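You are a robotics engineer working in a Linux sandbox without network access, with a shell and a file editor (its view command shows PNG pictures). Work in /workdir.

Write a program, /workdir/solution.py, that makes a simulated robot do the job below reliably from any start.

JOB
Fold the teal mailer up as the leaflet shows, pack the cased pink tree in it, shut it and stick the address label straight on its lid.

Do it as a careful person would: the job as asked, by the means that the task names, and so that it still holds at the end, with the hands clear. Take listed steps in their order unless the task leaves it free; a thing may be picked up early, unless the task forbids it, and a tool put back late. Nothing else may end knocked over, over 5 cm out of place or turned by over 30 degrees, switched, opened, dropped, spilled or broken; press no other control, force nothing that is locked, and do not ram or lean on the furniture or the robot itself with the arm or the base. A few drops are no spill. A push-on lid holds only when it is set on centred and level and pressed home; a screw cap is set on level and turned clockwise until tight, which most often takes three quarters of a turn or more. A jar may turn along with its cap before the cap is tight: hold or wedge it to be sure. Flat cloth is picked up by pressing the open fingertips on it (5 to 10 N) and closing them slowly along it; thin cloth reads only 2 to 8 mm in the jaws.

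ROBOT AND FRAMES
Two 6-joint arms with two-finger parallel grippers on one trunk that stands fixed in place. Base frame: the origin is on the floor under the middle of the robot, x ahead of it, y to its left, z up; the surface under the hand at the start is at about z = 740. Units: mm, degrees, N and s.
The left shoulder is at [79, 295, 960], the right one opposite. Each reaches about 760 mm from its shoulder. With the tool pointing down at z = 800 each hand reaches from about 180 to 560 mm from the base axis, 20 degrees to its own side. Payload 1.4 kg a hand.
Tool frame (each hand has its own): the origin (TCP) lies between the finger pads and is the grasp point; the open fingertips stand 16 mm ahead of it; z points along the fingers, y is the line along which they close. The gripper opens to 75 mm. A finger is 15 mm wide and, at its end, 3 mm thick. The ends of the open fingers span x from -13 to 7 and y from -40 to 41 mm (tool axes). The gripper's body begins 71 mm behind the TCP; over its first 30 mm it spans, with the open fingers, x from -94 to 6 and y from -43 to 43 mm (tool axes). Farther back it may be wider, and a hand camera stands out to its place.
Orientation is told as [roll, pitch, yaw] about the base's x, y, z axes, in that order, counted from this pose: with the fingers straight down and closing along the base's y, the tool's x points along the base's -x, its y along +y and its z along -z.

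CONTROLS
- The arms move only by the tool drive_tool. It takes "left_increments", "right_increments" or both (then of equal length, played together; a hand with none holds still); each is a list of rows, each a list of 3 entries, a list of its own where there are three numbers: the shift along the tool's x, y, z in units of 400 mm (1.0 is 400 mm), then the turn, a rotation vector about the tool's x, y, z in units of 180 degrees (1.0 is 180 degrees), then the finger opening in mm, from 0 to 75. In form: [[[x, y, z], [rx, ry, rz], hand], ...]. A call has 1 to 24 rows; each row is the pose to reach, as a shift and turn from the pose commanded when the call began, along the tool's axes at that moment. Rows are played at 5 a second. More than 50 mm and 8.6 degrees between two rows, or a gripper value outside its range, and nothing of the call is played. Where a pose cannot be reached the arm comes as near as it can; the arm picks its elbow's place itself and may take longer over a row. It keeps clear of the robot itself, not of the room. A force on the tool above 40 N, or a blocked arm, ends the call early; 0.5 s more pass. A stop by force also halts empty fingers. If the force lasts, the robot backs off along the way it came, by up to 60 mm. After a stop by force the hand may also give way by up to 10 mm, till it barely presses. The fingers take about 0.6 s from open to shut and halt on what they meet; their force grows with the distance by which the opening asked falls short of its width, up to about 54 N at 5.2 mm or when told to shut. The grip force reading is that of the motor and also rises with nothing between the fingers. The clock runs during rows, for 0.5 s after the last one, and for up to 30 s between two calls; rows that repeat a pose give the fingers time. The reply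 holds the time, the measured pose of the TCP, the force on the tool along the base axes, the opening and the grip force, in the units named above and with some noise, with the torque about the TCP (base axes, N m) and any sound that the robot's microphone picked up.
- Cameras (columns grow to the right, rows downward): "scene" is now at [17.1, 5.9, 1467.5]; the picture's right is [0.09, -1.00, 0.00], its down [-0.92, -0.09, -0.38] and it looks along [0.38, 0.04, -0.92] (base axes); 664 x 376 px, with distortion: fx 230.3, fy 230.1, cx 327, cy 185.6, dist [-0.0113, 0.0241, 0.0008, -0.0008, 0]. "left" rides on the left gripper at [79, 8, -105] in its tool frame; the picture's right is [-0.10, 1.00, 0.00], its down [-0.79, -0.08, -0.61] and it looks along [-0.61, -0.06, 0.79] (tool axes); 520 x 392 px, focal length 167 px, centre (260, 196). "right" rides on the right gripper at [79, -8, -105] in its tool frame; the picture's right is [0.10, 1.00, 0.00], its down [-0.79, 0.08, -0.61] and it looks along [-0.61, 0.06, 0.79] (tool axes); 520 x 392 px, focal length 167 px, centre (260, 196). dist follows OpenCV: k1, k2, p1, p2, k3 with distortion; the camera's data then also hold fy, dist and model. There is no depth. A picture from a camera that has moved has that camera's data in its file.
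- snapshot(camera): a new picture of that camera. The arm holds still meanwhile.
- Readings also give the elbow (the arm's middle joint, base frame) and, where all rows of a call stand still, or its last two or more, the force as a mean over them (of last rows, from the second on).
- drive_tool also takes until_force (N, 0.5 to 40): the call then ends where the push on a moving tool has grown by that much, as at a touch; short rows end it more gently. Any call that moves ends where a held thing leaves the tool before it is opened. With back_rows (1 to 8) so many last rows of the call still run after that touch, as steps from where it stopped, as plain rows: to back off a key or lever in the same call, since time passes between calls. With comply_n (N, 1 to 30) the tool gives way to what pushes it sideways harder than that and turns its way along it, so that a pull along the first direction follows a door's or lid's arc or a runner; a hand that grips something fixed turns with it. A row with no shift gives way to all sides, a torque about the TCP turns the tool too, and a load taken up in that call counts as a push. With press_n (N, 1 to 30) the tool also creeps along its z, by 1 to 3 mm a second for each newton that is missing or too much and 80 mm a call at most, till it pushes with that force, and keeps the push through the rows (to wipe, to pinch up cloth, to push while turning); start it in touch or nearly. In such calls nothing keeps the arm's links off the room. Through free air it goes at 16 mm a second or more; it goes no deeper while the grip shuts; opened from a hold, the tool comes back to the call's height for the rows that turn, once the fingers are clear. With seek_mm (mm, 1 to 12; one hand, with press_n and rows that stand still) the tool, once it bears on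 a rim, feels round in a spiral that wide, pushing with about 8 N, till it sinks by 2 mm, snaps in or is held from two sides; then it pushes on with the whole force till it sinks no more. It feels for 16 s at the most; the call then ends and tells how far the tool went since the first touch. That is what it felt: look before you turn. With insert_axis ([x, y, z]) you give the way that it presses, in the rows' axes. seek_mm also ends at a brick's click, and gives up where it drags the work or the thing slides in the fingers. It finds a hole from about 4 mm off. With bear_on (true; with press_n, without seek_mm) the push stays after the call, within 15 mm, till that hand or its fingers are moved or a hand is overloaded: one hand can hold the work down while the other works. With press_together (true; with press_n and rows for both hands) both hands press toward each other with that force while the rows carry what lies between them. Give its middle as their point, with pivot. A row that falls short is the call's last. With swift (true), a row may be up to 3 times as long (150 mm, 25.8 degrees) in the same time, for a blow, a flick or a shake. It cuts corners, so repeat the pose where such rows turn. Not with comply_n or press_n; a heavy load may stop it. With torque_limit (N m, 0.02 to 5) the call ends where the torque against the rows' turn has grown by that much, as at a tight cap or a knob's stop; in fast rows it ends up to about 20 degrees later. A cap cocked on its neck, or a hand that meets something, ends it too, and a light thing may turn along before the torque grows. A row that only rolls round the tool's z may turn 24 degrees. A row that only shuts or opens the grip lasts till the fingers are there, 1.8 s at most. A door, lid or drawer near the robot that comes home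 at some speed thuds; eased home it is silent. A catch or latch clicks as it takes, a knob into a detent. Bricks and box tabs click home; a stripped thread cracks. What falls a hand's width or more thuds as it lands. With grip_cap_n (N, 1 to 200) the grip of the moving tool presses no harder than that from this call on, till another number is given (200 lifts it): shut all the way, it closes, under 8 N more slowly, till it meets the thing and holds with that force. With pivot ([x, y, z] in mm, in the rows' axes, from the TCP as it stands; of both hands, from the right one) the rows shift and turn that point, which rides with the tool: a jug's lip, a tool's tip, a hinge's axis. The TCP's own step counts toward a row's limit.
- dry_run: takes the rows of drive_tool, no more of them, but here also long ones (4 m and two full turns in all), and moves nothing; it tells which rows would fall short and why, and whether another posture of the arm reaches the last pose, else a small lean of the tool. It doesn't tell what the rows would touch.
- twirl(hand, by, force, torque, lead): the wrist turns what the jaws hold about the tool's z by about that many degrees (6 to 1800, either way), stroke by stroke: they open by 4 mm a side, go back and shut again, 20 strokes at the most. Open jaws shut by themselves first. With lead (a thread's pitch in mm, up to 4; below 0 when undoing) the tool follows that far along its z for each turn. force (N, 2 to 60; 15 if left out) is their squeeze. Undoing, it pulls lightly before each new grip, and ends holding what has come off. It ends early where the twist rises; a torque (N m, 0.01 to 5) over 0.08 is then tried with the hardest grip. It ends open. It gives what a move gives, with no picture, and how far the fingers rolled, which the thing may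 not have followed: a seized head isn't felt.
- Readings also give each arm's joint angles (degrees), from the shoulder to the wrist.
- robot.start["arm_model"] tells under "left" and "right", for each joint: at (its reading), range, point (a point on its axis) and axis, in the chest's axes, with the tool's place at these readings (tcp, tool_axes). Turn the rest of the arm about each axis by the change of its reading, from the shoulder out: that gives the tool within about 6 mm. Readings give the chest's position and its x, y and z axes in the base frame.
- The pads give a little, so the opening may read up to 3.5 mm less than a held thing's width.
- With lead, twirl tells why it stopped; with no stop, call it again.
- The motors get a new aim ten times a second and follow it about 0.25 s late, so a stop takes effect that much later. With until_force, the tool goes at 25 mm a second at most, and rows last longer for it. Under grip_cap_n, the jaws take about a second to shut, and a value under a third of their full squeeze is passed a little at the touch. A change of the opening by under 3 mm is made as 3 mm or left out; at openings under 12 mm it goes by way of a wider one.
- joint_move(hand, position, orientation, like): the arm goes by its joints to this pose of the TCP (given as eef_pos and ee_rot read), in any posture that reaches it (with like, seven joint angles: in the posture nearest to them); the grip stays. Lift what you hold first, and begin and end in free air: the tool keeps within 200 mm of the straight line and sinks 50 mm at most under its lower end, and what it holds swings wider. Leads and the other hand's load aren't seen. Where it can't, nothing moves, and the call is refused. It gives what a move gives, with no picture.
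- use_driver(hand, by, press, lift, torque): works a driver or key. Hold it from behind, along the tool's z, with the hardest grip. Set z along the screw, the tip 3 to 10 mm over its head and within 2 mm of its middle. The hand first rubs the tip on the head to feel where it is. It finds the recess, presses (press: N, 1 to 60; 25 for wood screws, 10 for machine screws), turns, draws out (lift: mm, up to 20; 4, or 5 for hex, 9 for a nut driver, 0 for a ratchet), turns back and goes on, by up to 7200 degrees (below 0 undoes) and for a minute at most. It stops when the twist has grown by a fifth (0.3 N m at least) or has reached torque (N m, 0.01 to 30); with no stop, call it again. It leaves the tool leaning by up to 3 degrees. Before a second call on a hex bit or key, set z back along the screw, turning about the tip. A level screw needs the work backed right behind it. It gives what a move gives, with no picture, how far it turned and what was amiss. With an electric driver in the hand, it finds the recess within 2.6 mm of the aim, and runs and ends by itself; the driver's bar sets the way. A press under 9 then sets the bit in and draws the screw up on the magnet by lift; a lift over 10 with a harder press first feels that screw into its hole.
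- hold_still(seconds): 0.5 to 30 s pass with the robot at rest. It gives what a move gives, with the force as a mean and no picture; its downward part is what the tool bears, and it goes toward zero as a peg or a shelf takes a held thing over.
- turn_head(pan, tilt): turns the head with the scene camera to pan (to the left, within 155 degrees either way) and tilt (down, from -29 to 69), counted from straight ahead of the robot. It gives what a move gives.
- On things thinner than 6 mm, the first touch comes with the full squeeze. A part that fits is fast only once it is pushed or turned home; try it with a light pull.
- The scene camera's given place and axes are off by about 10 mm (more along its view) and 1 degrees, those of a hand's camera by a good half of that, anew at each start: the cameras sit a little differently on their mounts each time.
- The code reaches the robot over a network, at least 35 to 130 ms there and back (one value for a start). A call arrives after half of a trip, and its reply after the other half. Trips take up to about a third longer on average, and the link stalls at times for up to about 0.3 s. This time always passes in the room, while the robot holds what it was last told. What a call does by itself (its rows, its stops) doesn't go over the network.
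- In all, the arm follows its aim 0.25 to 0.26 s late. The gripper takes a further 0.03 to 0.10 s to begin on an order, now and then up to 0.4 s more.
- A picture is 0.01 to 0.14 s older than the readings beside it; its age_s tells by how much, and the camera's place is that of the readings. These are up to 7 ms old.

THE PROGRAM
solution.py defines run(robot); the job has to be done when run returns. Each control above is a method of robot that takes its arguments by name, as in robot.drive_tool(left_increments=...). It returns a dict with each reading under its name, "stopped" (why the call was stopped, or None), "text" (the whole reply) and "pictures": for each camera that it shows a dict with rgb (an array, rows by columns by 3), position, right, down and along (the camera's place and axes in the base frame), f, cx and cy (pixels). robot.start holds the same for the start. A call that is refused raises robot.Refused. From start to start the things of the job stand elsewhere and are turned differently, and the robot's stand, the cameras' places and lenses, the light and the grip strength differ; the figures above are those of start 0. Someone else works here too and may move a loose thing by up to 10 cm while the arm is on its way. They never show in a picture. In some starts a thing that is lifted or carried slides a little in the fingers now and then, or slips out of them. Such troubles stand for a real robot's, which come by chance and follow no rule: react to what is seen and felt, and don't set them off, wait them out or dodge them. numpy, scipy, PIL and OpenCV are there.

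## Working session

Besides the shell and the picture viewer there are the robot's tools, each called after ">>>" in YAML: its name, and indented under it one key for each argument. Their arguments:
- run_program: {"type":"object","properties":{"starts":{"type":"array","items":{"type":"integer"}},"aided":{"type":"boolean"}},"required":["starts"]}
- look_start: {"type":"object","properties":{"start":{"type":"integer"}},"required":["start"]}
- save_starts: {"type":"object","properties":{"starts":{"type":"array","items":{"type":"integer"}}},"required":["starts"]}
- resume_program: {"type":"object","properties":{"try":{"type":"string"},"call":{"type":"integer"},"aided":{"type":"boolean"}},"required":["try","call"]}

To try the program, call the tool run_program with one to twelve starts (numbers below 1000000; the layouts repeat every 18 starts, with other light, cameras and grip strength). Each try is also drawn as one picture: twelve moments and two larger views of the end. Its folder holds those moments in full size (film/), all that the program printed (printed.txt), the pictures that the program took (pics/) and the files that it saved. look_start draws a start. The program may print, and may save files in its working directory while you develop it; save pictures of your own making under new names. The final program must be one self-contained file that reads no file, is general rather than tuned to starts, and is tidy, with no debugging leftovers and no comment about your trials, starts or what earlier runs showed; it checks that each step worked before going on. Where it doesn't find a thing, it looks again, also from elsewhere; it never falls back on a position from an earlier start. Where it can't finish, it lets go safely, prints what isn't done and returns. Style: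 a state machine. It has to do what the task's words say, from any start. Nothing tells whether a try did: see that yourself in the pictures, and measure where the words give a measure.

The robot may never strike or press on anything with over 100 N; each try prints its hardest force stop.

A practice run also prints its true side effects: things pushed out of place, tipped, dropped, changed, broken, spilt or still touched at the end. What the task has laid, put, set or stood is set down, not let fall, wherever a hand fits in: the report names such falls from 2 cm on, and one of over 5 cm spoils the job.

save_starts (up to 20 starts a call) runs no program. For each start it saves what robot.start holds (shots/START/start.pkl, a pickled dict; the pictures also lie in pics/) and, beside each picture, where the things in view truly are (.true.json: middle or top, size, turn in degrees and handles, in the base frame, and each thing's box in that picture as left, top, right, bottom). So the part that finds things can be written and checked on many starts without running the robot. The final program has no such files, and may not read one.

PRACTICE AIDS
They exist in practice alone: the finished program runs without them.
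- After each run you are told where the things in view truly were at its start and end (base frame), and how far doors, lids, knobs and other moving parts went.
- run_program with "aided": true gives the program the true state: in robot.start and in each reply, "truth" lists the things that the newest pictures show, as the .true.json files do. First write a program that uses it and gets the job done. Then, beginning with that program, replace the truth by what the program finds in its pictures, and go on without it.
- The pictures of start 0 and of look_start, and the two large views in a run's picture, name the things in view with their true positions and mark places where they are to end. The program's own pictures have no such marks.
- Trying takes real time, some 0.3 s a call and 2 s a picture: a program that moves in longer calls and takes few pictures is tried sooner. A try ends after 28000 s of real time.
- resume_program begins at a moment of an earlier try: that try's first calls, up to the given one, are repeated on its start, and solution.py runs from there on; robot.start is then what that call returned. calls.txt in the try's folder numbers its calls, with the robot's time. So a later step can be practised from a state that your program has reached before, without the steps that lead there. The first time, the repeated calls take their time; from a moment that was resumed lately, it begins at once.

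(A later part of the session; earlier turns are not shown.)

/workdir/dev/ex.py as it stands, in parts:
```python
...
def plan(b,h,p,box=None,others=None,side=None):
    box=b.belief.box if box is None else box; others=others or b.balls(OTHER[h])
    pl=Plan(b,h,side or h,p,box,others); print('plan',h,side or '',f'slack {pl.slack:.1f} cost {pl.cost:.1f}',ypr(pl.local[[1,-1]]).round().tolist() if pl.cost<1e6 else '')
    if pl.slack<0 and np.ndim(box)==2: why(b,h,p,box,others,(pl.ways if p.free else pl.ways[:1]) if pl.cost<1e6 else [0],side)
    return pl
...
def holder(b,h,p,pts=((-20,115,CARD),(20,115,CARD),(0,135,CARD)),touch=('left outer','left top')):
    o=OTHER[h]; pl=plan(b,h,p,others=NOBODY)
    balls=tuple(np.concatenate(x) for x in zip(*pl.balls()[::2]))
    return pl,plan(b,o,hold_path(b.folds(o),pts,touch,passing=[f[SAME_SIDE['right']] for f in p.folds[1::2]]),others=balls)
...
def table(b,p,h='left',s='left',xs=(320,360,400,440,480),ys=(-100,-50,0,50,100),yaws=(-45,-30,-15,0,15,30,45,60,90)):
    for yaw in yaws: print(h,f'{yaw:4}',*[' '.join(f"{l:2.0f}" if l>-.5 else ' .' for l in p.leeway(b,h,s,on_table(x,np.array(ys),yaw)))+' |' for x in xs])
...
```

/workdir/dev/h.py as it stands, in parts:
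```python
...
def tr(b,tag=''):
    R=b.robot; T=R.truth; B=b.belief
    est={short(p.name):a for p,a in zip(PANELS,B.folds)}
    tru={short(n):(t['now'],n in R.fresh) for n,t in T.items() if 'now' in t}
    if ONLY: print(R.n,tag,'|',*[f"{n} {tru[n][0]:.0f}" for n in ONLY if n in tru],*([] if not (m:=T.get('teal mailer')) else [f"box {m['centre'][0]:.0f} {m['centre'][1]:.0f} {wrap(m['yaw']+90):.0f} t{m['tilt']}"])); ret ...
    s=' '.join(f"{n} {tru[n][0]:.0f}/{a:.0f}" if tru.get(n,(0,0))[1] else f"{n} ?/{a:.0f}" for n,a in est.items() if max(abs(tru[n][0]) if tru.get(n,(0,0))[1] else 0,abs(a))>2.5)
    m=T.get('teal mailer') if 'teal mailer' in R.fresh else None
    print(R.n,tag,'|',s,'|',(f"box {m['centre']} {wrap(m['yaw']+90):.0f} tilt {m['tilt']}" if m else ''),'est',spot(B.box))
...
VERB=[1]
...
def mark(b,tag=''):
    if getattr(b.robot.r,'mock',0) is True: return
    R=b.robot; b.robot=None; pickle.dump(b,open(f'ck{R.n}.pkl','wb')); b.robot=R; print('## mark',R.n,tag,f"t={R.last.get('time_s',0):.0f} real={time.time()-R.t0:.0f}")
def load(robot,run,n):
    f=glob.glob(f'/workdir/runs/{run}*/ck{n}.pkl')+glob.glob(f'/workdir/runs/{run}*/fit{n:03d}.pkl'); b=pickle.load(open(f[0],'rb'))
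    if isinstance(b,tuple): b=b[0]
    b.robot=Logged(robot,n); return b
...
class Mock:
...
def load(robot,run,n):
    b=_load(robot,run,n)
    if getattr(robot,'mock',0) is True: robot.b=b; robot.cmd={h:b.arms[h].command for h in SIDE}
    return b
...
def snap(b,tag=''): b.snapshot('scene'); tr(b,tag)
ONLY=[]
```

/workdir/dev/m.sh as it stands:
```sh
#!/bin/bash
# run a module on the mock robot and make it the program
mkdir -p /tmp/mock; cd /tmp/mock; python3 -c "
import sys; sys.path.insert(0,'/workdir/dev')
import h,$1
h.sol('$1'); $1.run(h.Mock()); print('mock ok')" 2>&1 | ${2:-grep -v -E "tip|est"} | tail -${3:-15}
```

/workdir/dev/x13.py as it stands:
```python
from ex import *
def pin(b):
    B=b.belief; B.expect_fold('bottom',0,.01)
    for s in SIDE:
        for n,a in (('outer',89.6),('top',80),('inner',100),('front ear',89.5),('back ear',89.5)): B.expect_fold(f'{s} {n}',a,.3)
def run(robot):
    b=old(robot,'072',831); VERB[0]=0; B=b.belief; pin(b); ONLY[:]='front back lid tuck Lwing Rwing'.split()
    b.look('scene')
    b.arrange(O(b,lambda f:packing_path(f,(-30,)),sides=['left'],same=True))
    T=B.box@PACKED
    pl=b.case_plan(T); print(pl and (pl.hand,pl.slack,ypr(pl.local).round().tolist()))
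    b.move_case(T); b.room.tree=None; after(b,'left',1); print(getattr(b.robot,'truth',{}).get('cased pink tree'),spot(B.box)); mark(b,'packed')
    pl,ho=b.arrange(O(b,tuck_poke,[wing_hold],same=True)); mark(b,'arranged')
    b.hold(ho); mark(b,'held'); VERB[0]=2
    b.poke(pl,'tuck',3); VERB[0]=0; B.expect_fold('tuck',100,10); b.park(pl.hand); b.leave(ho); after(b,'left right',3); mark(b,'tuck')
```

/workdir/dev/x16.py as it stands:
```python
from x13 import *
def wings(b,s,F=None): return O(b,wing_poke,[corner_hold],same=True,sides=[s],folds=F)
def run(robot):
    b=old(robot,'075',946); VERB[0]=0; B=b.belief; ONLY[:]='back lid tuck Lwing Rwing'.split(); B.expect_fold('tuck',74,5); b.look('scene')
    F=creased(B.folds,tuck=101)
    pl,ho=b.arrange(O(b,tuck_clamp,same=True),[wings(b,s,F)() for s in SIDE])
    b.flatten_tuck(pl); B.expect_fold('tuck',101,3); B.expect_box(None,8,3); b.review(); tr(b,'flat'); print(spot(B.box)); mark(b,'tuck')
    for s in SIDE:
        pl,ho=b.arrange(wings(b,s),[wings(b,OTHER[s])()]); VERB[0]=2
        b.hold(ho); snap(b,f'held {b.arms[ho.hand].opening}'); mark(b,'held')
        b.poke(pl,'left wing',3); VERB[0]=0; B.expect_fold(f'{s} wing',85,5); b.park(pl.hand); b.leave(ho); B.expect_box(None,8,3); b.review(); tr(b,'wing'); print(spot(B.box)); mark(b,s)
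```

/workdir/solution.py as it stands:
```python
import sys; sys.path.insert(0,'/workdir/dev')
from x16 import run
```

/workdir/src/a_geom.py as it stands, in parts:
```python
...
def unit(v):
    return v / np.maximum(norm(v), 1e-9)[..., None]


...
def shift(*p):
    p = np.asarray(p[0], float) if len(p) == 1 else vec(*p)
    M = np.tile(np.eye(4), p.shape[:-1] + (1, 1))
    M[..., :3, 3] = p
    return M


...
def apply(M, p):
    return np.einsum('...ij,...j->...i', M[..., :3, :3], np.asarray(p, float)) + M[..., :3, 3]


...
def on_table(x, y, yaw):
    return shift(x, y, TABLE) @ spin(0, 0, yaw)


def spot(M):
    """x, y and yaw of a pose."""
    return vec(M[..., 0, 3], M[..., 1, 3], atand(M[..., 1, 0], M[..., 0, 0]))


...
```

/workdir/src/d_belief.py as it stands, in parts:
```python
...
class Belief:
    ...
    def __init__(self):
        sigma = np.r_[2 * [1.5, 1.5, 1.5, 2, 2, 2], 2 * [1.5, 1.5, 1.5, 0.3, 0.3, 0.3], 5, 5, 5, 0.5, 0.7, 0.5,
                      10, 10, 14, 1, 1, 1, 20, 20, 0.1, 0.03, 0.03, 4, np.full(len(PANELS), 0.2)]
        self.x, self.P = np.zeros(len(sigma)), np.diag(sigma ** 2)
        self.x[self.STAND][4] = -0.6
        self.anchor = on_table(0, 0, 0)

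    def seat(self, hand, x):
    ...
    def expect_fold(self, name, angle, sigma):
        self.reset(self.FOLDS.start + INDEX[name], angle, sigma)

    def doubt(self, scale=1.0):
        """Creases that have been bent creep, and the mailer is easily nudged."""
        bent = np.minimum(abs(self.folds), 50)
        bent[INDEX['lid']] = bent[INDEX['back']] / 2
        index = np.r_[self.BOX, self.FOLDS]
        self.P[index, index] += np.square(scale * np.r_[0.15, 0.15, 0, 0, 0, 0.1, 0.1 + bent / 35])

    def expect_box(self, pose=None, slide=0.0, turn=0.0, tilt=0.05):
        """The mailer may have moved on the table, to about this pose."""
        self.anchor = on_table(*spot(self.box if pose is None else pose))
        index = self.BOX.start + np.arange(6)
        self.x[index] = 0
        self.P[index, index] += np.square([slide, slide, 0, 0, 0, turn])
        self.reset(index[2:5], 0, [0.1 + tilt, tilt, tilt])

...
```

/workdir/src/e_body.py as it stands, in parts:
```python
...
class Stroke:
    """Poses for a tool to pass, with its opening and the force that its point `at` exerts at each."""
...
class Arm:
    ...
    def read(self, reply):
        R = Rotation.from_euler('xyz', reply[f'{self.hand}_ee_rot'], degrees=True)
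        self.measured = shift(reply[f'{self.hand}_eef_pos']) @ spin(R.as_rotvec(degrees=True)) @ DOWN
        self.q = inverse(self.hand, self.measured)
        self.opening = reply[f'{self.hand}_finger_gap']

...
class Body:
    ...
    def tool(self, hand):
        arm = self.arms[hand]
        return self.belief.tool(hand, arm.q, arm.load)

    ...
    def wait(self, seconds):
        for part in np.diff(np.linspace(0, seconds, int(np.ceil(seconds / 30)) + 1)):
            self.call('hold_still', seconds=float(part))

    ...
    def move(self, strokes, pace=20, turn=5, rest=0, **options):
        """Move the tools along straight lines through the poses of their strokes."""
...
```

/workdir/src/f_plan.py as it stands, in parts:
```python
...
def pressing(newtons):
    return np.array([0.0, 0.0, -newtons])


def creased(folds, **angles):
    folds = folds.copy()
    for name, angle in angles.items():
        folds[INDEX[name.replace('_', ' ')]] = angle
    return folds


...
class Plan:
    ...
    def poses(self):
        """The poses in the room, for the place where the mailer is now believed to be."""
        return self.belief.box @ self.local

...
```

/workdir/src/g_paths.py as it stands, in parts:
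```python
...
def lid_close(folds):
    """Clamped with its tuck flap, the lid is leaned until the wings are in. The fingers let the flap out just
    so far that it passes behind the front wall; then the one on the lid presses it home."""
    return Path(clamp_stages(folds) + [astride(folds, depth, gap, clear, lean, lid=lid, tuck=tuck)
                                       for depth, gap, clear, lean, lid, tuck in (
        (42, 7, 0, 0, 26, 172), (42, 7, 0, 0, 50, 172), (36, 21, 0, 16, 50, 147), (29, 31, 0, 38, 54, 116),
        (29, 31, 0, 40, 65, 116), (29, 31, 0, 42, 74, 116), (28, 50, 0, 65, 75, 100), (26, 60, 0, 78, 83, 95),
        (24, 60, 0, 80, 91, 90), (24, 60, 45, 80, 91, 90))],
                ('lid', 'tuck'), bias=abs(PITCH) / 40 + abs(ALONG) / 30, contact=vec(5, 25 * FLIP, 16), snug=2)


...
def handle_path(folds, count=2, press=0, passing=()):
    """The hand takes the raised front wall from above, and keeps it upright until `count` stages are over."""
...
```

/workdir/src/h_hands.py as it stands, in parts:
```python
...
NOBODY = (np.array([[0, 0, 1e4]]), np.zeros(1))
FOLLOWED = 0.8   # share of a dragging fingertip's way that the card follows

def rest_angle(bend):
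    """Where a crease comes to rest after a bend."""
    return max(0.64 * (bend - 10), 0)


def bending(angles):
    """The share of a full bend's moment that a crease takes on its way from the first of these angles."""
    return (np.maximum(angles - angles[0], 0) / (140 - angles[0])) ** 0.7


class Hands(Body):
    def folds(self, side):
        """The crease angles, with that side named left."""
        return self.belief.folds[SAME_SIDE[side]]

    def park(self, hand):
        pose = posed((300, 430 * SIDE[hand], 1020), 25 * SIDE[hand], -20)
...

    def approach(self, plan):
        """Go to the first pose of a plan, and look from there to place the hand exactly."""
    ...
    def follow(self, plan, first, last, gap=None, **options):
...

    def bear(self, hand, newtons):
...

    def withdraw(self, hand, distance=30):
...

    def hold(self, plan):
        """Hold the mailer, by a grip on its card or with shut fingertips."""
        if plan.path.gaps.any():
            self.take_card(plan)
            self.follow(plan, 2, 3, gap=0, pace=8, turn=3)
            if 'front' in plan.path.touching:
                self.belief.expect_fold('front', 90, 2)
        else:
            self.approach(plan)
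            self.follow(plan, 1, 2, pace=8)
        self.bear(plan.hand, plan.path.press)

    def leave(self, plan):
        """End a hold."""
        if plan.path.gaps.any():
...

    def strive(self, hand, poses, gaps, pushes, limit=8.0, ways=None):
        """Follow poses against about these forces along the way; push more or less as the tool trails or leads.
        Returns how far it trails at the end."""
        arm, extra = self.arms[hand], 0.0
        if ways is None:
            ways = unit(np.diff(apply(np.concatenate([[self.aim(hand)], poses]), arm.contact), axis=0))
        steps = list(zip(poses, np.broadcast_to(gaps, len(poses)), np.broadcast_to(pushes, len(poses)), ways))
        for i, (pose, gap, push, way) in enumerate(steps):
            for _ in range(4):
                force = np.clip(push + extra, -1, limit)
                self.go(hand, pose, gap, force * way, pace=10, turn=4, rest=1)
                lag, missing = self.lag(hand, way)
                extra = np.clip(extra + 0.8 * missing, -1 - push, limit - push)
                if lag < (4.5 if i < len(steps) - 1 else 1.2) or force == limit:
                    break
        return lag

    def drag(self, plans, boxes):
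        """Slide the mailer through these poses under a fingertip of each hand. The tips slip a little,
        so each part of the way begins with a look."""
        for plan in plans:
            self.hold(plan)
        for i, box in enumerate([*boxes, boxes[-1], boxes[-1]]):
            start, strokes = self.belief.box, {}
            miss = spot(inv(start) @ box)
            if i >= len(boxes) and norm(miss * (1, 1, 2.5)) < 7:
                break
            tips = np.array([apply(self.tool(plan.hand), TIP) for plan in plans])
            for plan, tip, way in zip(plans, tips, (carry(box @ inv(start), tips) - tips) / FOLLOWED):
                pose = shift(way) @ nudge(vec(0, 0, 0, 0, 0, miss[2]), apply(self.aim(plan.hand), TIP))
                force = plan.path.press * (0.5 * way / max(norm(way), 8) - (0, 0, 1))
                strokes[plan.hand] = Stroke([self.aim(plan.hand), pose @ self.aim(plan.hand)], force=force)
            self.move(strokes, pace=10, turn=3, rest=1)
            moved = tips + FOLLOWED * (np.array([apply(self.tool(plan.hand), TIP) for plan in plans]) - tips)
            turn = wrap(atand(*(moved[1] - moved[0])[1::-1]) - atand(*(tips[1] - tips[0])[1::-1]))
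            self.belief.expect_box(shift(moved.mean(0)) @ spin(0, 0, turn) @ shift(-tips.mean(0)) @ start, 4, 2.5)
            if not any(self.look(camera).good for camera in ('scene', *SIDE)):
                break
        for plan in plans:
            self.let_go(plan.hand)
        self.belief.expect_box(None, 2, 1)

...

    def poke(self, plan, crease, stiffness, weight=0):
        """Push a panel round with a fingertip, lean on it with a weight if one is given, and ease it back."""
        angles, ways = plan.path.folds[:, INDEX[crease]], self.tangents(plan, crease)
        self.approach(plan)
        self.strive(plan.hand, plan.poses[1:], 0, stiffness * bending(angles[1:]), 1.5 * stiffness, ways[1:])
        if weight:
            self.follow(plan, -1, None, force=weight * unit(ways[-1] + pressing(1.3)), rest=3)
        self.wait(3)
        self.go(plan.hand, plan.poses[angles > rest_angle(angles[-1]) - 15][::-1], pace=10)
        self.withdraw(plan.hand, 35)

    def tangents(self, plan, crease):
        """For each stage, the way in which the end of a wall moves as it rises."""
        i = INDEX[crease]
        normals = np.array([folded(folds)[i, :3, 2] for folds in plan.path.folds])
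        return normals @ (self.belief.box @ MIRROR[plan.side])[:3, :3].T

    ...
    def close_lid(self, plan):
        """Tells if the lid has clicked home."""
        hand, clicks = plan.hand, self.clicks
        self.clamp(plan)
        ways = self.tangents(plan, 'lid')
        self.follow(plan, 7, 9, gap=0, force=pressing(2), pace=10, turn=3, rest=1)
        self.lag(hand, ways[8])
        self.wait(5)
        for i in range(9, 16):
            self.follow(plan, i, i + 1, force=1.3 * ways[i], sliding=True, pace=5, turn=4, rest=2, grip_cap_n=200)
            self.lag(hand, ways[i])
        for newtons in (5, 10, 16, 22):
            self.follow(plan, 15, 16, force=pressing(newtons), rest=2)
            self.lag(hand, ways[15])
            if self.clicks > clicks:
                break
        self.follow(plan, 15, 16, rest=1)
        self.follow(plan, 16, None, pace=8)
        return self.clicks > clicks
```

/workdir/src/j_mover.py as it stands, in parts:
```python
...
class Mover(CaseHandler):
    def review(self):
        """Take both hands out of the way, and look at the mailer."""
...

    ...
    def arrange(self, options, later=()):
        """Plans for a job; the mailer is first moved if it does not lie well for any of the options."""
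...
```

```bash
cd /workdir; python3 - <<'E'
import re
p='src/h_hands.py'; s=open(p).read()
old=s[s.index("    def strive(self"):s.index("    def drag(self")]
new='''    def braced(self, hand, poses, gap, force, holder, **options):
        """Move a tool. The hand on a holder's plan, if there is one, pushes back; where the mailer gives way
        all the same, the tool goes after it."""
        stroke, strokes = Stroke(poses, gap, force), {}
        if holder:
            other = holder.hand
            drift = apply(self.tool(other), PAD) - apply(holder.place, PAD)
            stroke.poses = shift(drift * LEVEL) @ stroke.poses
            strokes[other] = Stroke(len(stroke.poses) * [self.aim(other)],
                                    force=pressing(holder.path.press) - np.multiply(force, LEVEL))
        self.move({**strokes, hand: stroke}, **options)

    def strive(self, hand, poses, gaps, pushes, limit=8.0, ways=None, holder=None):
        """Follow poses against about these forces along the way; push more or less as the tool trails or leads.
        Returns how far it trails at the end."""
        arm, extra = self.arms[hand], 0.0
        if ways is None:
            ways = unit(np.diff(apply(np.concatenate([[self.aim(hand)], poses]), arm.contact), axis=0))
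        steps = list(zip(poses, np.broadcast_to(gaps, len(poses)), np.broadcast_to(pushes, len(poses)), ways))
        for i, (pose, gap, push, way) in enumerate(steps):
            for _ in range(4):
                force = np.clip(push + extra, -1, limit)
                self.braced(hand, pose, gap, force * way, holder, pace=10, turn=4, rest=1)
                lag, missing = self.lag(hand, way)
                extra = np.clip(extra + 0.8 * missing, -1 - push, limit - push)
                if lag < (4.5 if i < len(steps) - 1 else 1.2) or force == limit:
                    break
        return lag

'''
s=s.replace(old,new)
old=s[s.index("    def poke(self"):s.index("    def tangents(self")]
new='''    def poke(self, plan, holder, crease, stiffness, weight=0):
        """Push a panel round with a fingertip, lean on it with a weight if one is given, and ease it back."""
        angles, ways = plan.path.folds[:, INDEX[crease]], self.tangents(plan, crease)
        self.approach(plan)
        self.strive(plan.hand, plan.poses[1:], 0, stiffness * bending(angles[1:]), 2 * stiffness, ways[1:], holder)
        if weight:
            self.follow(plan, -1, None, force=weight * unit(ways[-1] + pressing(1.3)), rest=3)
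        self.wait(3)
        self.braced(plan.hand, plan.poses[angles > rest_angle(angles[-1]) - 15][::-1], 0, (0, 0, 0), holder, pace=10)
        self.withdraw(plan.hand, 35)

'''
s=s.replace(old,new)
s=s.replace("        self.bear(plan.hand, plan.path.press)\n\n    def leave","        self.bear(plan.hand, plan.path.press)\n        plan.place = self.tool(plan.hand)\n\n    def leave")
s=s.replace("FOLLOWED = 0.8 ","LEVEL = np.array([1, 1, 0])\nFOLLOWED = 0.8 ")
open(p,'w').write(s)
E
cat > dev/x17.py <<'E'
from x16 import *
def run(robot):
    b=old(robot,'077',1062); VERB[0]=0; B=b.belief; ONLY[:]='lid tuck Lwing Rwing'.split(); B.expect_fold('left wing',15,3); B.expect_fold('tuck',99,2)
    for s in ['left']:
        pl,ho=b.arrange(wings(b,s),[O(b,lid_close,same=True,folds=creased(B.folds,left_wing=88))()]); VERB[0]=2
        b.hold(ho); snap(b,f'held {b.arms[ho.hand].opening}'); mark(b,'held')
        b.poke(pl,ho,'left wing',3); VERB[0]=0; B.expect_fold(f'{s} wing',85,5); b.park(pl.hand); b.leave(ho); B.expect_box(None,8,3); b.review(); tr(b,'wing'); print(spot(B.box)); mark(b,s)
    pl,ho=b.arrange(O(b,lid_close,same=True)); mark(b,'arranged'); VERB[0]=2
    print('click',b.close_lid(pl)); VERB[0]=0; b.park(pl.hand); snap(b,'end')
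E
dev/m.sh x17 "grep -v est" 20
```

```text
 use left left 3 [[45.0, 40.0, -50.0], [45.0, 20.0, -60.0]] hold [ 42.6  -9.2 149.5] [ 90. -15.  -1.] 15 at [333.  -24.9  10.7]
1073 held 50 |
1099 wing |
[333.  -24.9  10.7]
 use left left 10 [[-90.0, -28.0, -4.0], [-90.0, -28.0, 9.0]] at [333.  -24.9  10.7]
  MOCK limit left 49.3 plate 2.6 [ 60.5  27.8 124.4  16.1  86.9 -21.7]
  MOCK limit left 49.2 plate -12.5 [ 60.5  29.7 125.8  19.3  85.6 -21. ]
  MOCK limit left 47.4 plate 1.4 [ 60.5  22.7 120.7   7.5  90.2 -23.5]
click False
1128 end |
mock ok
```

```bash
cd /workdir; sed -i 's/contact=vec(5, 25 \* FLIP, 16), snug=2)/contact=vec(5, 25 * FLIP, 16), snug=2,\n                press=20)/' src/g_paths.py; sed -i 's/for newtons in (5, 10, 16, 22):/for newtons in plan.path.press * np.array([0.25, 0.5, 0.75, 1]):/' src/h_hands.py; dev/m.sh x17 "grep -v est" 20
```

```text
    h.sol('x17'); x17.run(h.Mock()); print('mock ok')
                  ~~~~~~~^^^^^^^^^^
  File "/workdir/dev/x17.py", line 8, in run
    pl,ho=b.arrange(O(b,lid_close,same=True)); mark(b,'arranged'); VERB[0]=2
          ~~~~~~~~~^^^^^^^^^^^^^^^^^^^^^^^^^^
  File "/workdir/dev/ex.py", line 134, in ar
    pl,ho=_ar(s,*a); print(' use',pl.hand,pl.side,f'{pl.slack:.0f}',ypr(pl.local[[1,-1]]).round().tolist(),*(('hold',apply(ho.local[1],TIP),ypr(ho.local[1]).round(),f'{ho.slack:.0f}') if ho else ()),'at',spot(s.belief.box)); return pl,ho
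          ~~~^^^^^^
  File "/workdir/src/j_mover.py", line 174, in arrange
    ~~~~~~~~~~^^^^^^^^^^^^^^^^^^^^^^^^^^^^^^^^^^
  File "/workdir/src/j_mover.py", line 125, in bring
    arrived = self.advance(self.route(goal, self.routes()[2]))
  File "/workdir/src/j_mover.py", line 120, in advance
    raise Trouble('no hand can move the mailer')
e_body.Trouble: no hand can move the mailer
 use left left 3 [[45.0, 40.0, -50.0], [45.0, 20.0, -60.0]] hold [ 42.6  -9.2 149.5] [ 90. -15.  -1.] 15 at [333.  -24.9  10.7]
1073 held 50 |
1099 wing |
[333.  -24.9  10.7]
spot [400. -20.  10.] 12s
```

```bash
cd /workdir; cat > dev/t34.py <<'E'
from x16 import *
b=old(Mock(),'077',1062); B=b.belief; B.expect_fold('left wing',88,3); B.expect_fold('tuck',99,2)
print(spot(B.box),B.folds.round())
for h in SIDE:
    p=handle_path(b.folds(h)); print((p.slack.min(0)>=0).sum(),p.slack.max()); plan(b,h,p)
    table(b,p,h,h,xs=(300,320,340,360,400,440),ys=(-100,-50,0,50,100),yaws=(-15,10,30))
table(b,lid_close(B.folds),xs=(340,360,380,400,420,440),yaws=(-30,-15,0,15,30))
E
cd /tmp/mock; PYTHONPATH=/workdir/dev python3 /workdir/dev/t34.py
```

```text
Traceback (most recent call last):
  File "/workdir/dev/t34.py", line 1, in <module>
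    from x16 import *
  File "/workdir/dev/x16.py", line 1, in <module>
    from x13 import *
  File "/workdir/dev/x13.py", line 1, in <module>
    from ex import *
  File "/workdir/dev/ex.py", line 1, in <module>
    from h import *
  File "/workdir/dev/h.py", line 3, in <module>
    from e_body import *
  File "/workdir/src/e_body.py", line 4, in <module>
    from dd_room import *
  File "/workdir/src/dd_room.py", line 3, in <module>
    from d_belief import *
  File "/workdir/src/d_belief.py", line 1, in <module>
    from c_sight import *
  File "/workdir/src/c_sight.py", line 2, in <module>
    from b_mailer import *
  File "/workdir/src/b_mailer.py", line 1, in <module>
    import cv2
ModuleNotFoundError: No module named 'cv2'
```

```bash
cd /tmp/mock; echo "PP=$PYTHONPATH"; python3 /workdir/dev/t34.py
```

```text
[333.  -24.9  10.7] [ -0.  85.  88.  -3.  99.  68.  93. 101.  21.  65.  88. 143. 128. 103.  51.  31.  89.]
0 -2.7487419957278405
plan left  slack -99.0 cost 1000000.0 
  way 0 1:cam-Lfear-13 2:cam-Lfear-13
left  -15  .  .  .  .  . |  .  .  .  .  . |  .  .  .  .  . |  .  .  .  .  . |  .  .  .  .  . |  .  .  .  .  . |
left   10  .  .  .  .  . |  .  .  .  .  . |  .  .  .  .  . |  .  .  .  .  . |  .  .  .  .  . |  .  .  .  .  . |
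left   30  .  .  .  .  . |  .  .  .  .  . |  .  .  .  .  . |  .  .  .  .  . |  .  .  .  .  . |  .  .  .  .  . |
0 -2.7487419957278405
plan right  slack -2.7 cost 35.6 [[90.0, -50.0, -5.0], [90.0, -50.0, 0.0]]
  way 32 1:fing-Linner-3 2:fing-Linner-2
right  -15  .  .  .  .  . |  .  .  .  .  . |  .  .  .  .  . |  .  .  .  .  . |  .  .  .  .  . |  .  .  .  .  . |
right   10  .  .  .  .  . |  .  .  .  .  . |  .  .  .  .  . |  .  .  .  .  . |  .  .  .  .  . |  .  .  .  .  . |
right   30  .  .  .  .  . |  .  .  .  .  . |  .  .  .  .  . |  .  .  .  .  . |  .  .  .  .  . |  .  .  .  .  . |
left  -30  .  .  .  .  . |  .  .  .  .  . |  .  .  .  .  . |  .  .  .  .  . |  .  .  .  .  . |  .  .  .  .  . |
left  -15  .  .  .  .  . |  .  .  .  .  . |  .  .  .  .  . |  .  .  .  .  . |  .  .  .  .  . |  .  .  .  .  . |
left    0  .  .  .  .  . |  0  . -0  .  . |  1  6  6  4  3 |  .  3  9  9  8 |  .  .  3  3  3 |  .  .  .  .  . |
left   15  .  2  1  4  4 |  3  5  6  8  6 |  7  9  9 10 11 | 10 12 13 15 13 |  4 12 16 16 17 |  .  6 11 14 14 |
left   30  1  1 -0  3  4 |  5  8  9  7  6 | 12 11 11 16 13 | 13 15 17 16 15 | 15 16 20 20 21 | 11 17 20 20 22 |
```

```bash
cd /workdir; python3 - <<'E'
p='src/d_belief.py'; s=open(p).read()
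s=s.replace("""        self.anchor = on_table(0, 0, 0)
""","""        self.anchor, self.locked = on_table(0, 0, 0), np.arange(len(PANELS)) == INDEX['bottom']
""")
s=s.replace('''    def doubt(self, scale=1.0):
        """Creases that have been bent creep, and the mailer is easily nudged."""
''','''    def lock_fold(self, name, angle, sigma=0.5):
        self.expect_fold(name, angle, sigma)
        self.locked[INDEX[name]] = True

    def doubt(self, scale=1.0):
        """Creases that have been bent creep unless they are locked, and the mailer is easily nudged."""
''')
s=s.replace("0.1, 0.1 + bent / 35])","0.1, (0.1 + bent / 35) * ~self.locked])")
open(p,'w').write(s)
p='dev/x13.py'; s=open(p).read()
s=s.replace("B=b.belief; B.expect_fold('bottom',0,.01)","B=b.belief; B.locked=np.zeros(len(PANELS),bool); B.lock_fold('bottom',0,.01); B.lock_fold('back',85.5,2); B.lock_fold('front',89,2)").replace("B.expect_fold(f'{s} {n}',a,.3)","B.lock_fold(f'{s} {n}',a)")
open(p,'w').write(s)
E
sed -i "s/B=b.belief; ONLY/B=b.belief; pin(b); ONLY/" dev/x17.py; sed -i "s/B=b.belief; B.exp/B=b.belief; pin(b); B.exp/; /lid_close/d" dev/t34.py; cd /tmp/mock;  python3 /workdir/dev/t34.py
```

```text
[333.  -24.9  10.7] [  0.  89.  86.  -3.  99.  90.  90.  90.  80. 100.  88.  90.  90.  90.  80. 100.  89.]
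61 34.83996112328461
plan left  slack 27.4 cost 0.1 [[-90.0, -10.0, 1.0], [-90.0, -10.0, 0.0]]
left  -15 14 12 11 10 10 | 16 15 13 11 11 | 17 18 18 16 16 | 15 18 17 17 16 | 14 17 17 16 15 | 12 12 14 15 14 |
left   10 13 15 16 16 16 | 23 23 23 24 23 | 25 24 23 22 22 | 24 24 23 21 22 | 23 23 21 20 20 | 21 21 20 20 19 |
left   30  8 14 14 16 17 | 15 16 21 21 25 | 22 25 25 25 25 | 26 29 28 27 26 | 28 28 27 26 24 | 27 27 26 25 23 |
61 34.83996112328461
plan right  slack 17.4 cost 0.1 [[90.0, -10.0, -1.0], [90.0, -10.0, 0.0]]
right  -15 17 17 16 15 12 | 25 23 22 21 20 | 24 24 25 26 26 | 23 23 24 25 26 | 20 22 23 24 24 | 20 21 22 23 23 |
right   10 10 11 13 15 15 | 13 14 16 17 18 | 17 18 19 19 19 | 17 18 19 19 18 | 16 16 18 16 16 | 15 16 16 13 14 |
right   30  6 11 10  9  9 |  6 11 10  9 10 |  9 11 11  9 11 | 12 14 14 15 13 | 10 12 14 14  9 |  9 10 12 11 10 |
```

```bash
cd /workdir; dev/m.sh x17 "grep -v est" 20
```

```text
 use left left 3 [[45.0, 40.0, -50.0], [45.0, 20.0, -60.0]] hold [ 50.3  -9.7 151.4] [ 90. -28.   2.] 18 at [333.  -24.9  10.7]
1073 held 50 |
1099 wing |
[333.  -24.9  10.7]
 use left left 3 [[-90.0, -28.0, -7.0], [-90.0, -28.0, 6.0]] at [333.  -24.9  10.7]
click False
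1127 end |
mock ok
```

>>> resume_program:
  try: "077_start8"
  call: 1062
  aided: true

```text
start 8: the program ran to its end; ended at 1957 s after 113 calls; force stops 0; side effects: none; picture: runs/078_start8/film.png
truly, at the start (base frame, mm): teal mailer middle [401.0, 14.0, 741.0], turned -96.0 degrees; cased pink tree middle [578.0, 191.0, 760.0], turned 142.0 degrees; teal mailer inside top [405.0, 14.0, 743.0], turned -96.0 degrees; address label middle [566.0, -280.0, 815.0], turned -73.0 degrees; orange carnelian tree middle [371.0, 485.0, 772.0], turned -90.0 degrees; yellow citrine tree middle [406.0, 425.0, 772.0], turned -90.0 degrees; purple amethyst tree middle [451.0, 485.0, 772.0], turned -90.0 degrees; blue sodalite tree middle [486.0, 425.0, 772.0], turned -90.0 degrees; stepped side middle [483.0, 551.0, 850.0], turned -90.0 degrees; stepped side middle [483.0, 599.0, 850.0], turned -90.0 degrees; slotted block middle [484.0, 575.0, 750.0], turned -90.0 degrees; green aventurine tree middle [536.0, 485.0, 772.0], turned -90.0 degrees; new roller middle [531.0, -750.0, 766.0], turned -90.0 degrees; roller cradle middle [531.0, -745.0, 752.0], turned -90.0 degrees; red garnet tree middle [571.0, 425.0, 772.0], turned -90.0 degrees; teal mailer left inner wall middle [421.0, 195.0, 741.0], turned to 0.0 degrees (shut 90.0, open 0.0)
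truly, at the end (base frame, mm): teal mailer middle [352.0, -27.0, 741.0], turned -71.0 degrees; cased pink tree middle [358.0, -24.0, 763.0], turned 109.0 degrees; address label middle [566.0, -280.0, 815.0], turned -73.0 degrees; orange carnelian tree middle [371.0, 485.0, 772.0], turned -90.0 degrees; yellow citrine tree middle [406.0, 425.0, 772.0], turned -90.0 degrees; purple amethyst tree middle [451.0, 485.0, 772.0], turned -90.0 degrees; blue sodalite tree middle [486.0, 425.0, 772.0], turned -90.0 degrees; stepped side middle [483.0, 551.0, 850.0], turned -90.0 degrees; stepped side middle [483.0, 599.0, 850.0], turned -90.0 degrees; green aventurine tree middle [536.0, 485.0, 772.0], turned -90.0 degrees; slotted block middle [484.0, 575.0, 750.0], turned -90.0 degrees; red garnet tree middle [571.0, 425.0, 772.0], turned -90.0 degrees; teal mailer right lid wing middle [377.0, -100.0, 821.0], turned to 87.8 degrees (shut 90.0, open 0.0); teal mailer right wall top middle [380.0, -107.0, 800.0], turned to 80.5 degrees (shut 90.0, open 0.0); teal mailer right outer wall middle [381.0, -110.0, 771.0], turned to 89.6 degrees (shut 90.0, open 0.0); teal mailer right inner wall middle [378.0, -104.0, 772.0], turned to 98.7 degrees (shut 90.0, open 0.0)
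truly, parts that move: teal mailer left inner wall turns from 90 (shut) to 0 (open) degrees: 0 at the start, 0 to 100.1 on the way, 100 at the end; teal mailer right lid wing turns from 90 (shut) to 0 (open) degrees: 0.5 at the start, 0.5 to 153.3 on the way, 87.8 at the end; teal mailer left lid wing turns from 90 (shut) to 0 (open) degrees: 0.5 at the start, 0.5 to 153.1 on the way, 87.8 at the end; teal mailer right wall top turns from 90 (shut) to 0 (open) degrees: 80.4 at the start, 80.4 to 80.5 on the way, 80.5 at the end; teal mailer tuck flap turns from 90 (shut) to 0 (open) degrees: 73.9 at the start, 73.9 to 172 on the way, 103.8 at the end; teal mailer lid turns from 90 (shut) to 0 (open) degrees: 0.7 at the start, -5.3 to 84.2 on the way, 50 at the end; teal mailer left wall top turns from 90 (shut) to 0 (open) degrees: 79.1 at the start, 79.1 to 79.1 on the way, 79.1 at the end; teal mailer back wall turns from 90 (shut) to 0 (open) degrees: 85.5 at the start, 85.5 to 90.3 on the way, 90.3 at the end
0 push 3.1 gap 0.0 tip [ 39.6  75.5 131.1] | lid -2 tuck 103 Lwing 101 Rwing 88 box 327 -21 12 t0
1098 lag -1.4 push 2.7 gap 0.0 tip [ 39.2  64.  128.7] | lid -2 tuck 103 Lwing 118 Rwing 88 box 327 -20 12 t0
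1100 lag -1.7 push 2.6 gap 0.0 tip [ 38.3  51.2 129.1] | lid -2 tuck 102 Lwing 136 Rwing 88 box 327 -20 11 t0
1102 lag -2.3 push 2.5 gap 0.0 tip [ 45.9  43.5 129.6] | lid -1 tuck 102 Lwing 153 Rwing 88 box 327 -20 11 t0
1111 wing | lid -1 tuck 103 Lwing 88 Rwing 88 box 327 -20 11 t0
[327.9 -27.2  11.1]
## mark 1111 left t=1856 real=104
spot [380. -20.  20.] 11s
 use left left 9 [[-90.0, -28.0, -5.0], [-90.0, -28.0, 7.0]] at [377.9 -19.7  20.4]
## mark 1129 arranged t=1898 real=160
   fit 1132 left 0.86 139
1132  | lid -1 tuck 103 Lwing 88 Rwing 88 box 378 -13 20 t0
1141 lag -2.3 push 1.0 gap 43.6 tip [ 58.6 -12.4 167.1] | lid -0 tuck 108 Lwing 88 Rwing 88 box 378 -13 20 t0
1143 lag -4.8 push 2.1 gap 38.0 tip [ 52.5 -10.6 150.9] | lid -0 tuck 128 Lwing 88 Rwing 88 box 378 -13 20 t0
1145 lag -3.1 push 1.9 gap 35.2 tip [ 50.3 -11.2 136.7] | lid 2 tuck 141 Lwing 88 Rwing 88 box 378 -13 20 t0
1148 lag -4.2 push 2.0 gap 8.8 tip [  4.7 -13.2 105.4] | lid 48 tuck 172 Lwing 88 Rwing 88 box 376 -15 19 t0
1151 lag -1.9 push 1.3 gap 20.8 tip [ -5.3 -13.6 109.5] | lid 40 tuck 158 Lwing 88 Rwing 88 box 364 -20 19 t0
1153 lag -0.5 push 1.3 gap 29.4 tip [-18.7 -15.3 113.2] | lid 36 tuck 147 Lwing 88 Rwing 88 box 353 -25 19 t0
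1155 lag 4.3 push 1.3 gap 29.4 tip [-27.4 -16.  102.6] | lid 47 tuck 148 Lwing 88 Rwing 88 box 353 -25 19 t0
1157 lag 7.6 push 1.3 gap 29.6 tip [-31.5 -17.1  91.1] | lid 57 tuck 150 Lwing 88 Rwing 88 box 353 -25 19 t0
1159 lag 8.2 push 1.3 gap 48.4 tip [-39.2 -17.9  93.9] | lid 53 tuck 129 Lwing 88 Rwing 88 box 352 -26 19 t0
1161 lag 10.8 push 1.3 gap 60.0 tip [-45.8 -18.8  86.9] | lid 60 tuck 116 Lwing 88 Rwing 88 box 352 -26 19 t0
1163 lag 10.1 push 1.3 gap 60.0 tip [-51.6 -18.9  72.2] | lid 74 tuck 114 Lwing 88 Rwing 88 box 352 -26 19 t0
1165 lag 7.9 push 5.0 gap 60.4 tip [-52.4 -18.5  70. ] | lid 77 tuck 113 Lwing 89 Rwing 89 box 352 -26 19 t0
1167 lag 4.7 push 10.0 gap 61.4 tip [-52.6 -18.3  66.8] | lid 80 tuck 111 Lwing 89 Rwing 89 box 352 -26 19 t0
1169 lag 2.0 push 15.0 gap 62.0 tip [-53.1 -17.1  64. ] | lid 83 tuck 111 Lwing 89 Rwing 89 box 352 -26 19 t0
1171 lag -0.0 push 20.0 gap 62.0 tip [-54.  -15.3  62. ] | lid 84 tuck 111 Lwing 89 Rwing 89 box 352 -26 19 t0
click False
1175 end | lid 50 tuck 104 Lwing 88 Rwing 88 box 352 -27 19 t0
```

View /workdir/runs/078_start8/film.png

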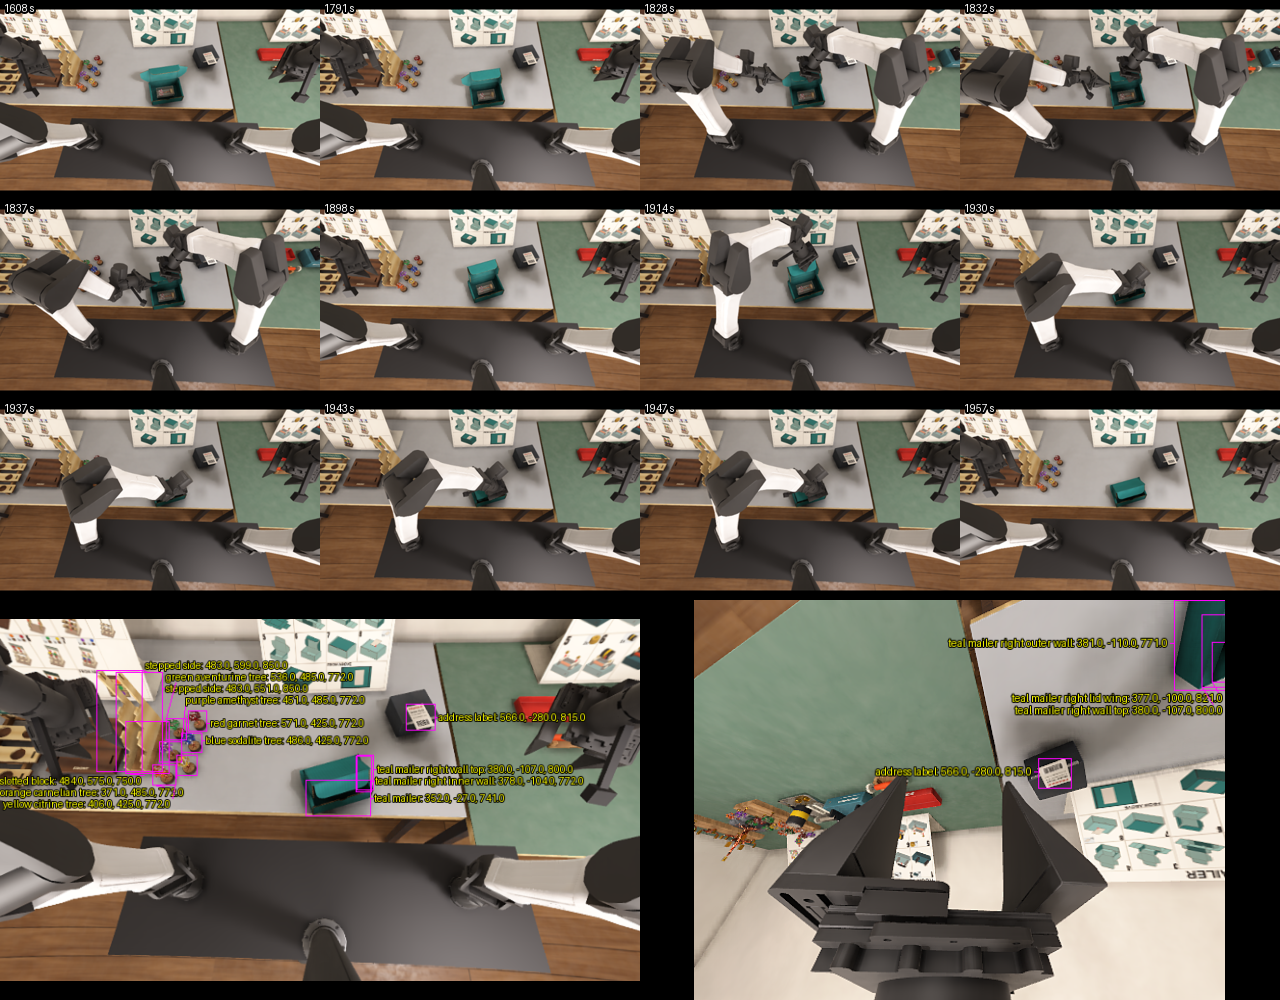

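```bash
cd /workdir; cat dev/mont.py dev/crop.py; ls runs/078_start8/pics | grep png | tr '\n' ' '; python3 - <<'E'
import pickle,glob
import sys; sys.path[:0]=['/workdir/dev']
from h import *
import ex
t=pickle.load(open('/workdir/runs/078_start8/fit1132.pkl','rb'))[3]
for k in t:
    if 'mailer' in k and ('lid' in k or 'tuck' in k or 'front' in k or k=='teal mailer' or 'inside' in k) or 'label' in k: print(t[k])
E
```

```text
import sys,cv2,numpy as np,glob,os
# usage: mont.py out cols scale files...
def mont(out,cols,sc,files):
    ims=[]
    for f in files:
        im=cv2.imread(f) if isinstance(f,str) else f
        im=cv2.resize(im,None,fx=sc,fy=sc,interpolation=cv2.INTER_CUBIC if sc>1 else cv2.INTER_AREA)
        if isinstance(f,str): cv2.putText(im,os.path.basename(f)[:-4],(3,14),0,0.5,(0,255,255),1)
        ims.append(im)
    H=max(i.shape[0] for i in ims);W=max(i.shape[1] for i in ims)
    rows=(len(ims)+cols-1)//cols
    o=np.zeros((rows*H,cols*W,3),np.uint8)
    for k,i in enumerate(ims): o[k//cols*H:k//cols*H+i.shape[0],k%cols*W:k%cols*W+i.shape[1]]=i
    cv2.imwrite(out,o)
if __name__=='__main__': mont(sys.argv[1],int(sys.argv[2]),float(sys.argv[3]),sys.argv[4:])
import cv2,glob,sys
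sys.path.insert(0,'/workdir/dev'); from mont import mont
# crop.py pattern first last x0 y0 x1 y1 scale cols
import os; R=sorted(glob.glob("/workdir/runs/"+os.environ.get("R","")+"*"))[-1]; a=sys.argv; fs=sorted(glob.glob(f'{R}/pics/*{a[1]}.png'))[int(a[2]):int(a[3]) or None]; x0,y0,x1,y1=map(int,a[4:8]); ims=[]
for f in fs:
    im=cv2.imread(f)[y0:y1,x0:x1].copy(); im=cv2.resize(im,None,fx=float(a[8]),fy=float(a[8]),interpolation=cv2.INTER_CUBIC); cv2.putText(im,f.split('/')[-1][:-4],(3,14),0,.5,(0,255,255),1); ims.append(im)
mont('/workdir/w/a.png',int(a[9]),1,ims)
1144_scene.png 1147_right.png 1158_scene.png 1161_left.png 1168_scene.png 1170_scene.png 1172_scene.png 1174_scene.png 1176_scene.png 1178_scene.png 1180_scene.png 1182_scene.png 1184_scene.png 1193_scene.png 1196_left.png 1211_scene.png 1214_left.png 1223_scene.png 1225_scene.png 1227_scene.png 1230_scene.png 1233_scene.png 1235_scene.png 1237_scene.png 1239_scene.png 1241_scene.png 1243_scene.png 1245_scene.png 1247_scene.png 1249_scene.png 1251_scene.png 1253_scene.png 1257_scene.png {'name': 'teal mailer', 'centre': [378.0, -13.0, 741.0], 'size': [176.0, 118.0, 3.0], 'yaw': -70.0, 'tilt': 0, 'foot_top_z': [740.0, 743.0]}
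{'name': 'teal mailer inside', 'top': [382.0, -11.0, 743.0], 'size': [132.0, 91.0], 'yaw': -70.0}
{'name': 'address label', 'centre': [566.0, -280.0, 815.0], 'size': [56.0, 86.0, 0.0], 'yaw': -73.0, 'tilt': 0, 'foot_top_z': [814.0, 816.0]}
{'name': 'teal mailer right lid wing', 'centre': [450.0, -69.0, 860.0], 'handles': [[433.0, -76.0, 874.0]], 'moves': 'turns', 'axis': [-0.09, -0.03, -1.0], 'pivot': [469.0, -61.0, 855.0], 'now': 87.7, 'shut_open': [90.0, 0.0]}
{'name': 'teal mailer left lid wing', 'centre': [396.0, 77.0, 860.0], 'handles': [[378.0, 71.0, 874.0]], 'moves': 'turns', 'axis': [0.09, 0.03, 1.0], 'pivot': [416.0, 83.0, 855.0], 'now': 87.7, 'shut_open': [90.0, 0.0]}
{'name': 'teal mailer tuck flap', 'centre': [424.0, 4.0, 910.0], 'handles': [[408.0, -2.0, 908.0]], 'moves': 'turns', 'axis': [0.35, -0.94, 0.0], 'pivot': [448.0, 13.0, 913.0], 'now': 103.0, 'shut_open': [90.0, 0.0]}
{'name': 'teal mailer lid', 'centre': [443.0, 11.0, 857.0], 'moves': 'turns', 'axis': [0.35, -0.94, 0.0], 'pivot': [438.0, 9.0, 799.0], 'now': -0.8, 'shut_open': [90.0, 0.0]}
{'name': 'teal mailer front wall', 'centre': [322.0, -33.0, 770.0], 'moves': 'turns', 'axis': [-0.35, 0.94, 0.0], 'pivot': [323.0, -33.0, 741.0], 'now': 89.5, 'shut_open': [90.0, 0.0]}
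{'name': 'teal mailer right front ear', 'centre': [376.0, -104.0, 769.0], 'handles': [[396.0, -97.0, 766.0]], 'moves': 'turns', 'axis': [-0.01, 0.0, 1.0], 'pivot': [352.0, -113.0, 771.0], 'now': 89.5, 'shut_open': [90.0, 0.0]}
{'name': 'label feeder', 'centre': [604.0, -269.0, 777.0], 'size': [120.0, 118.0, 75.0], 'yaw': -73.0, 'tilt': 0, 'foot_top_z': [740.0, 815.0]}
```

```bash
cd /workdir; R=078 python3 dev/crop.py scene -11 0 290 110 440 220 2.6 3
```

```text
(no output)
```

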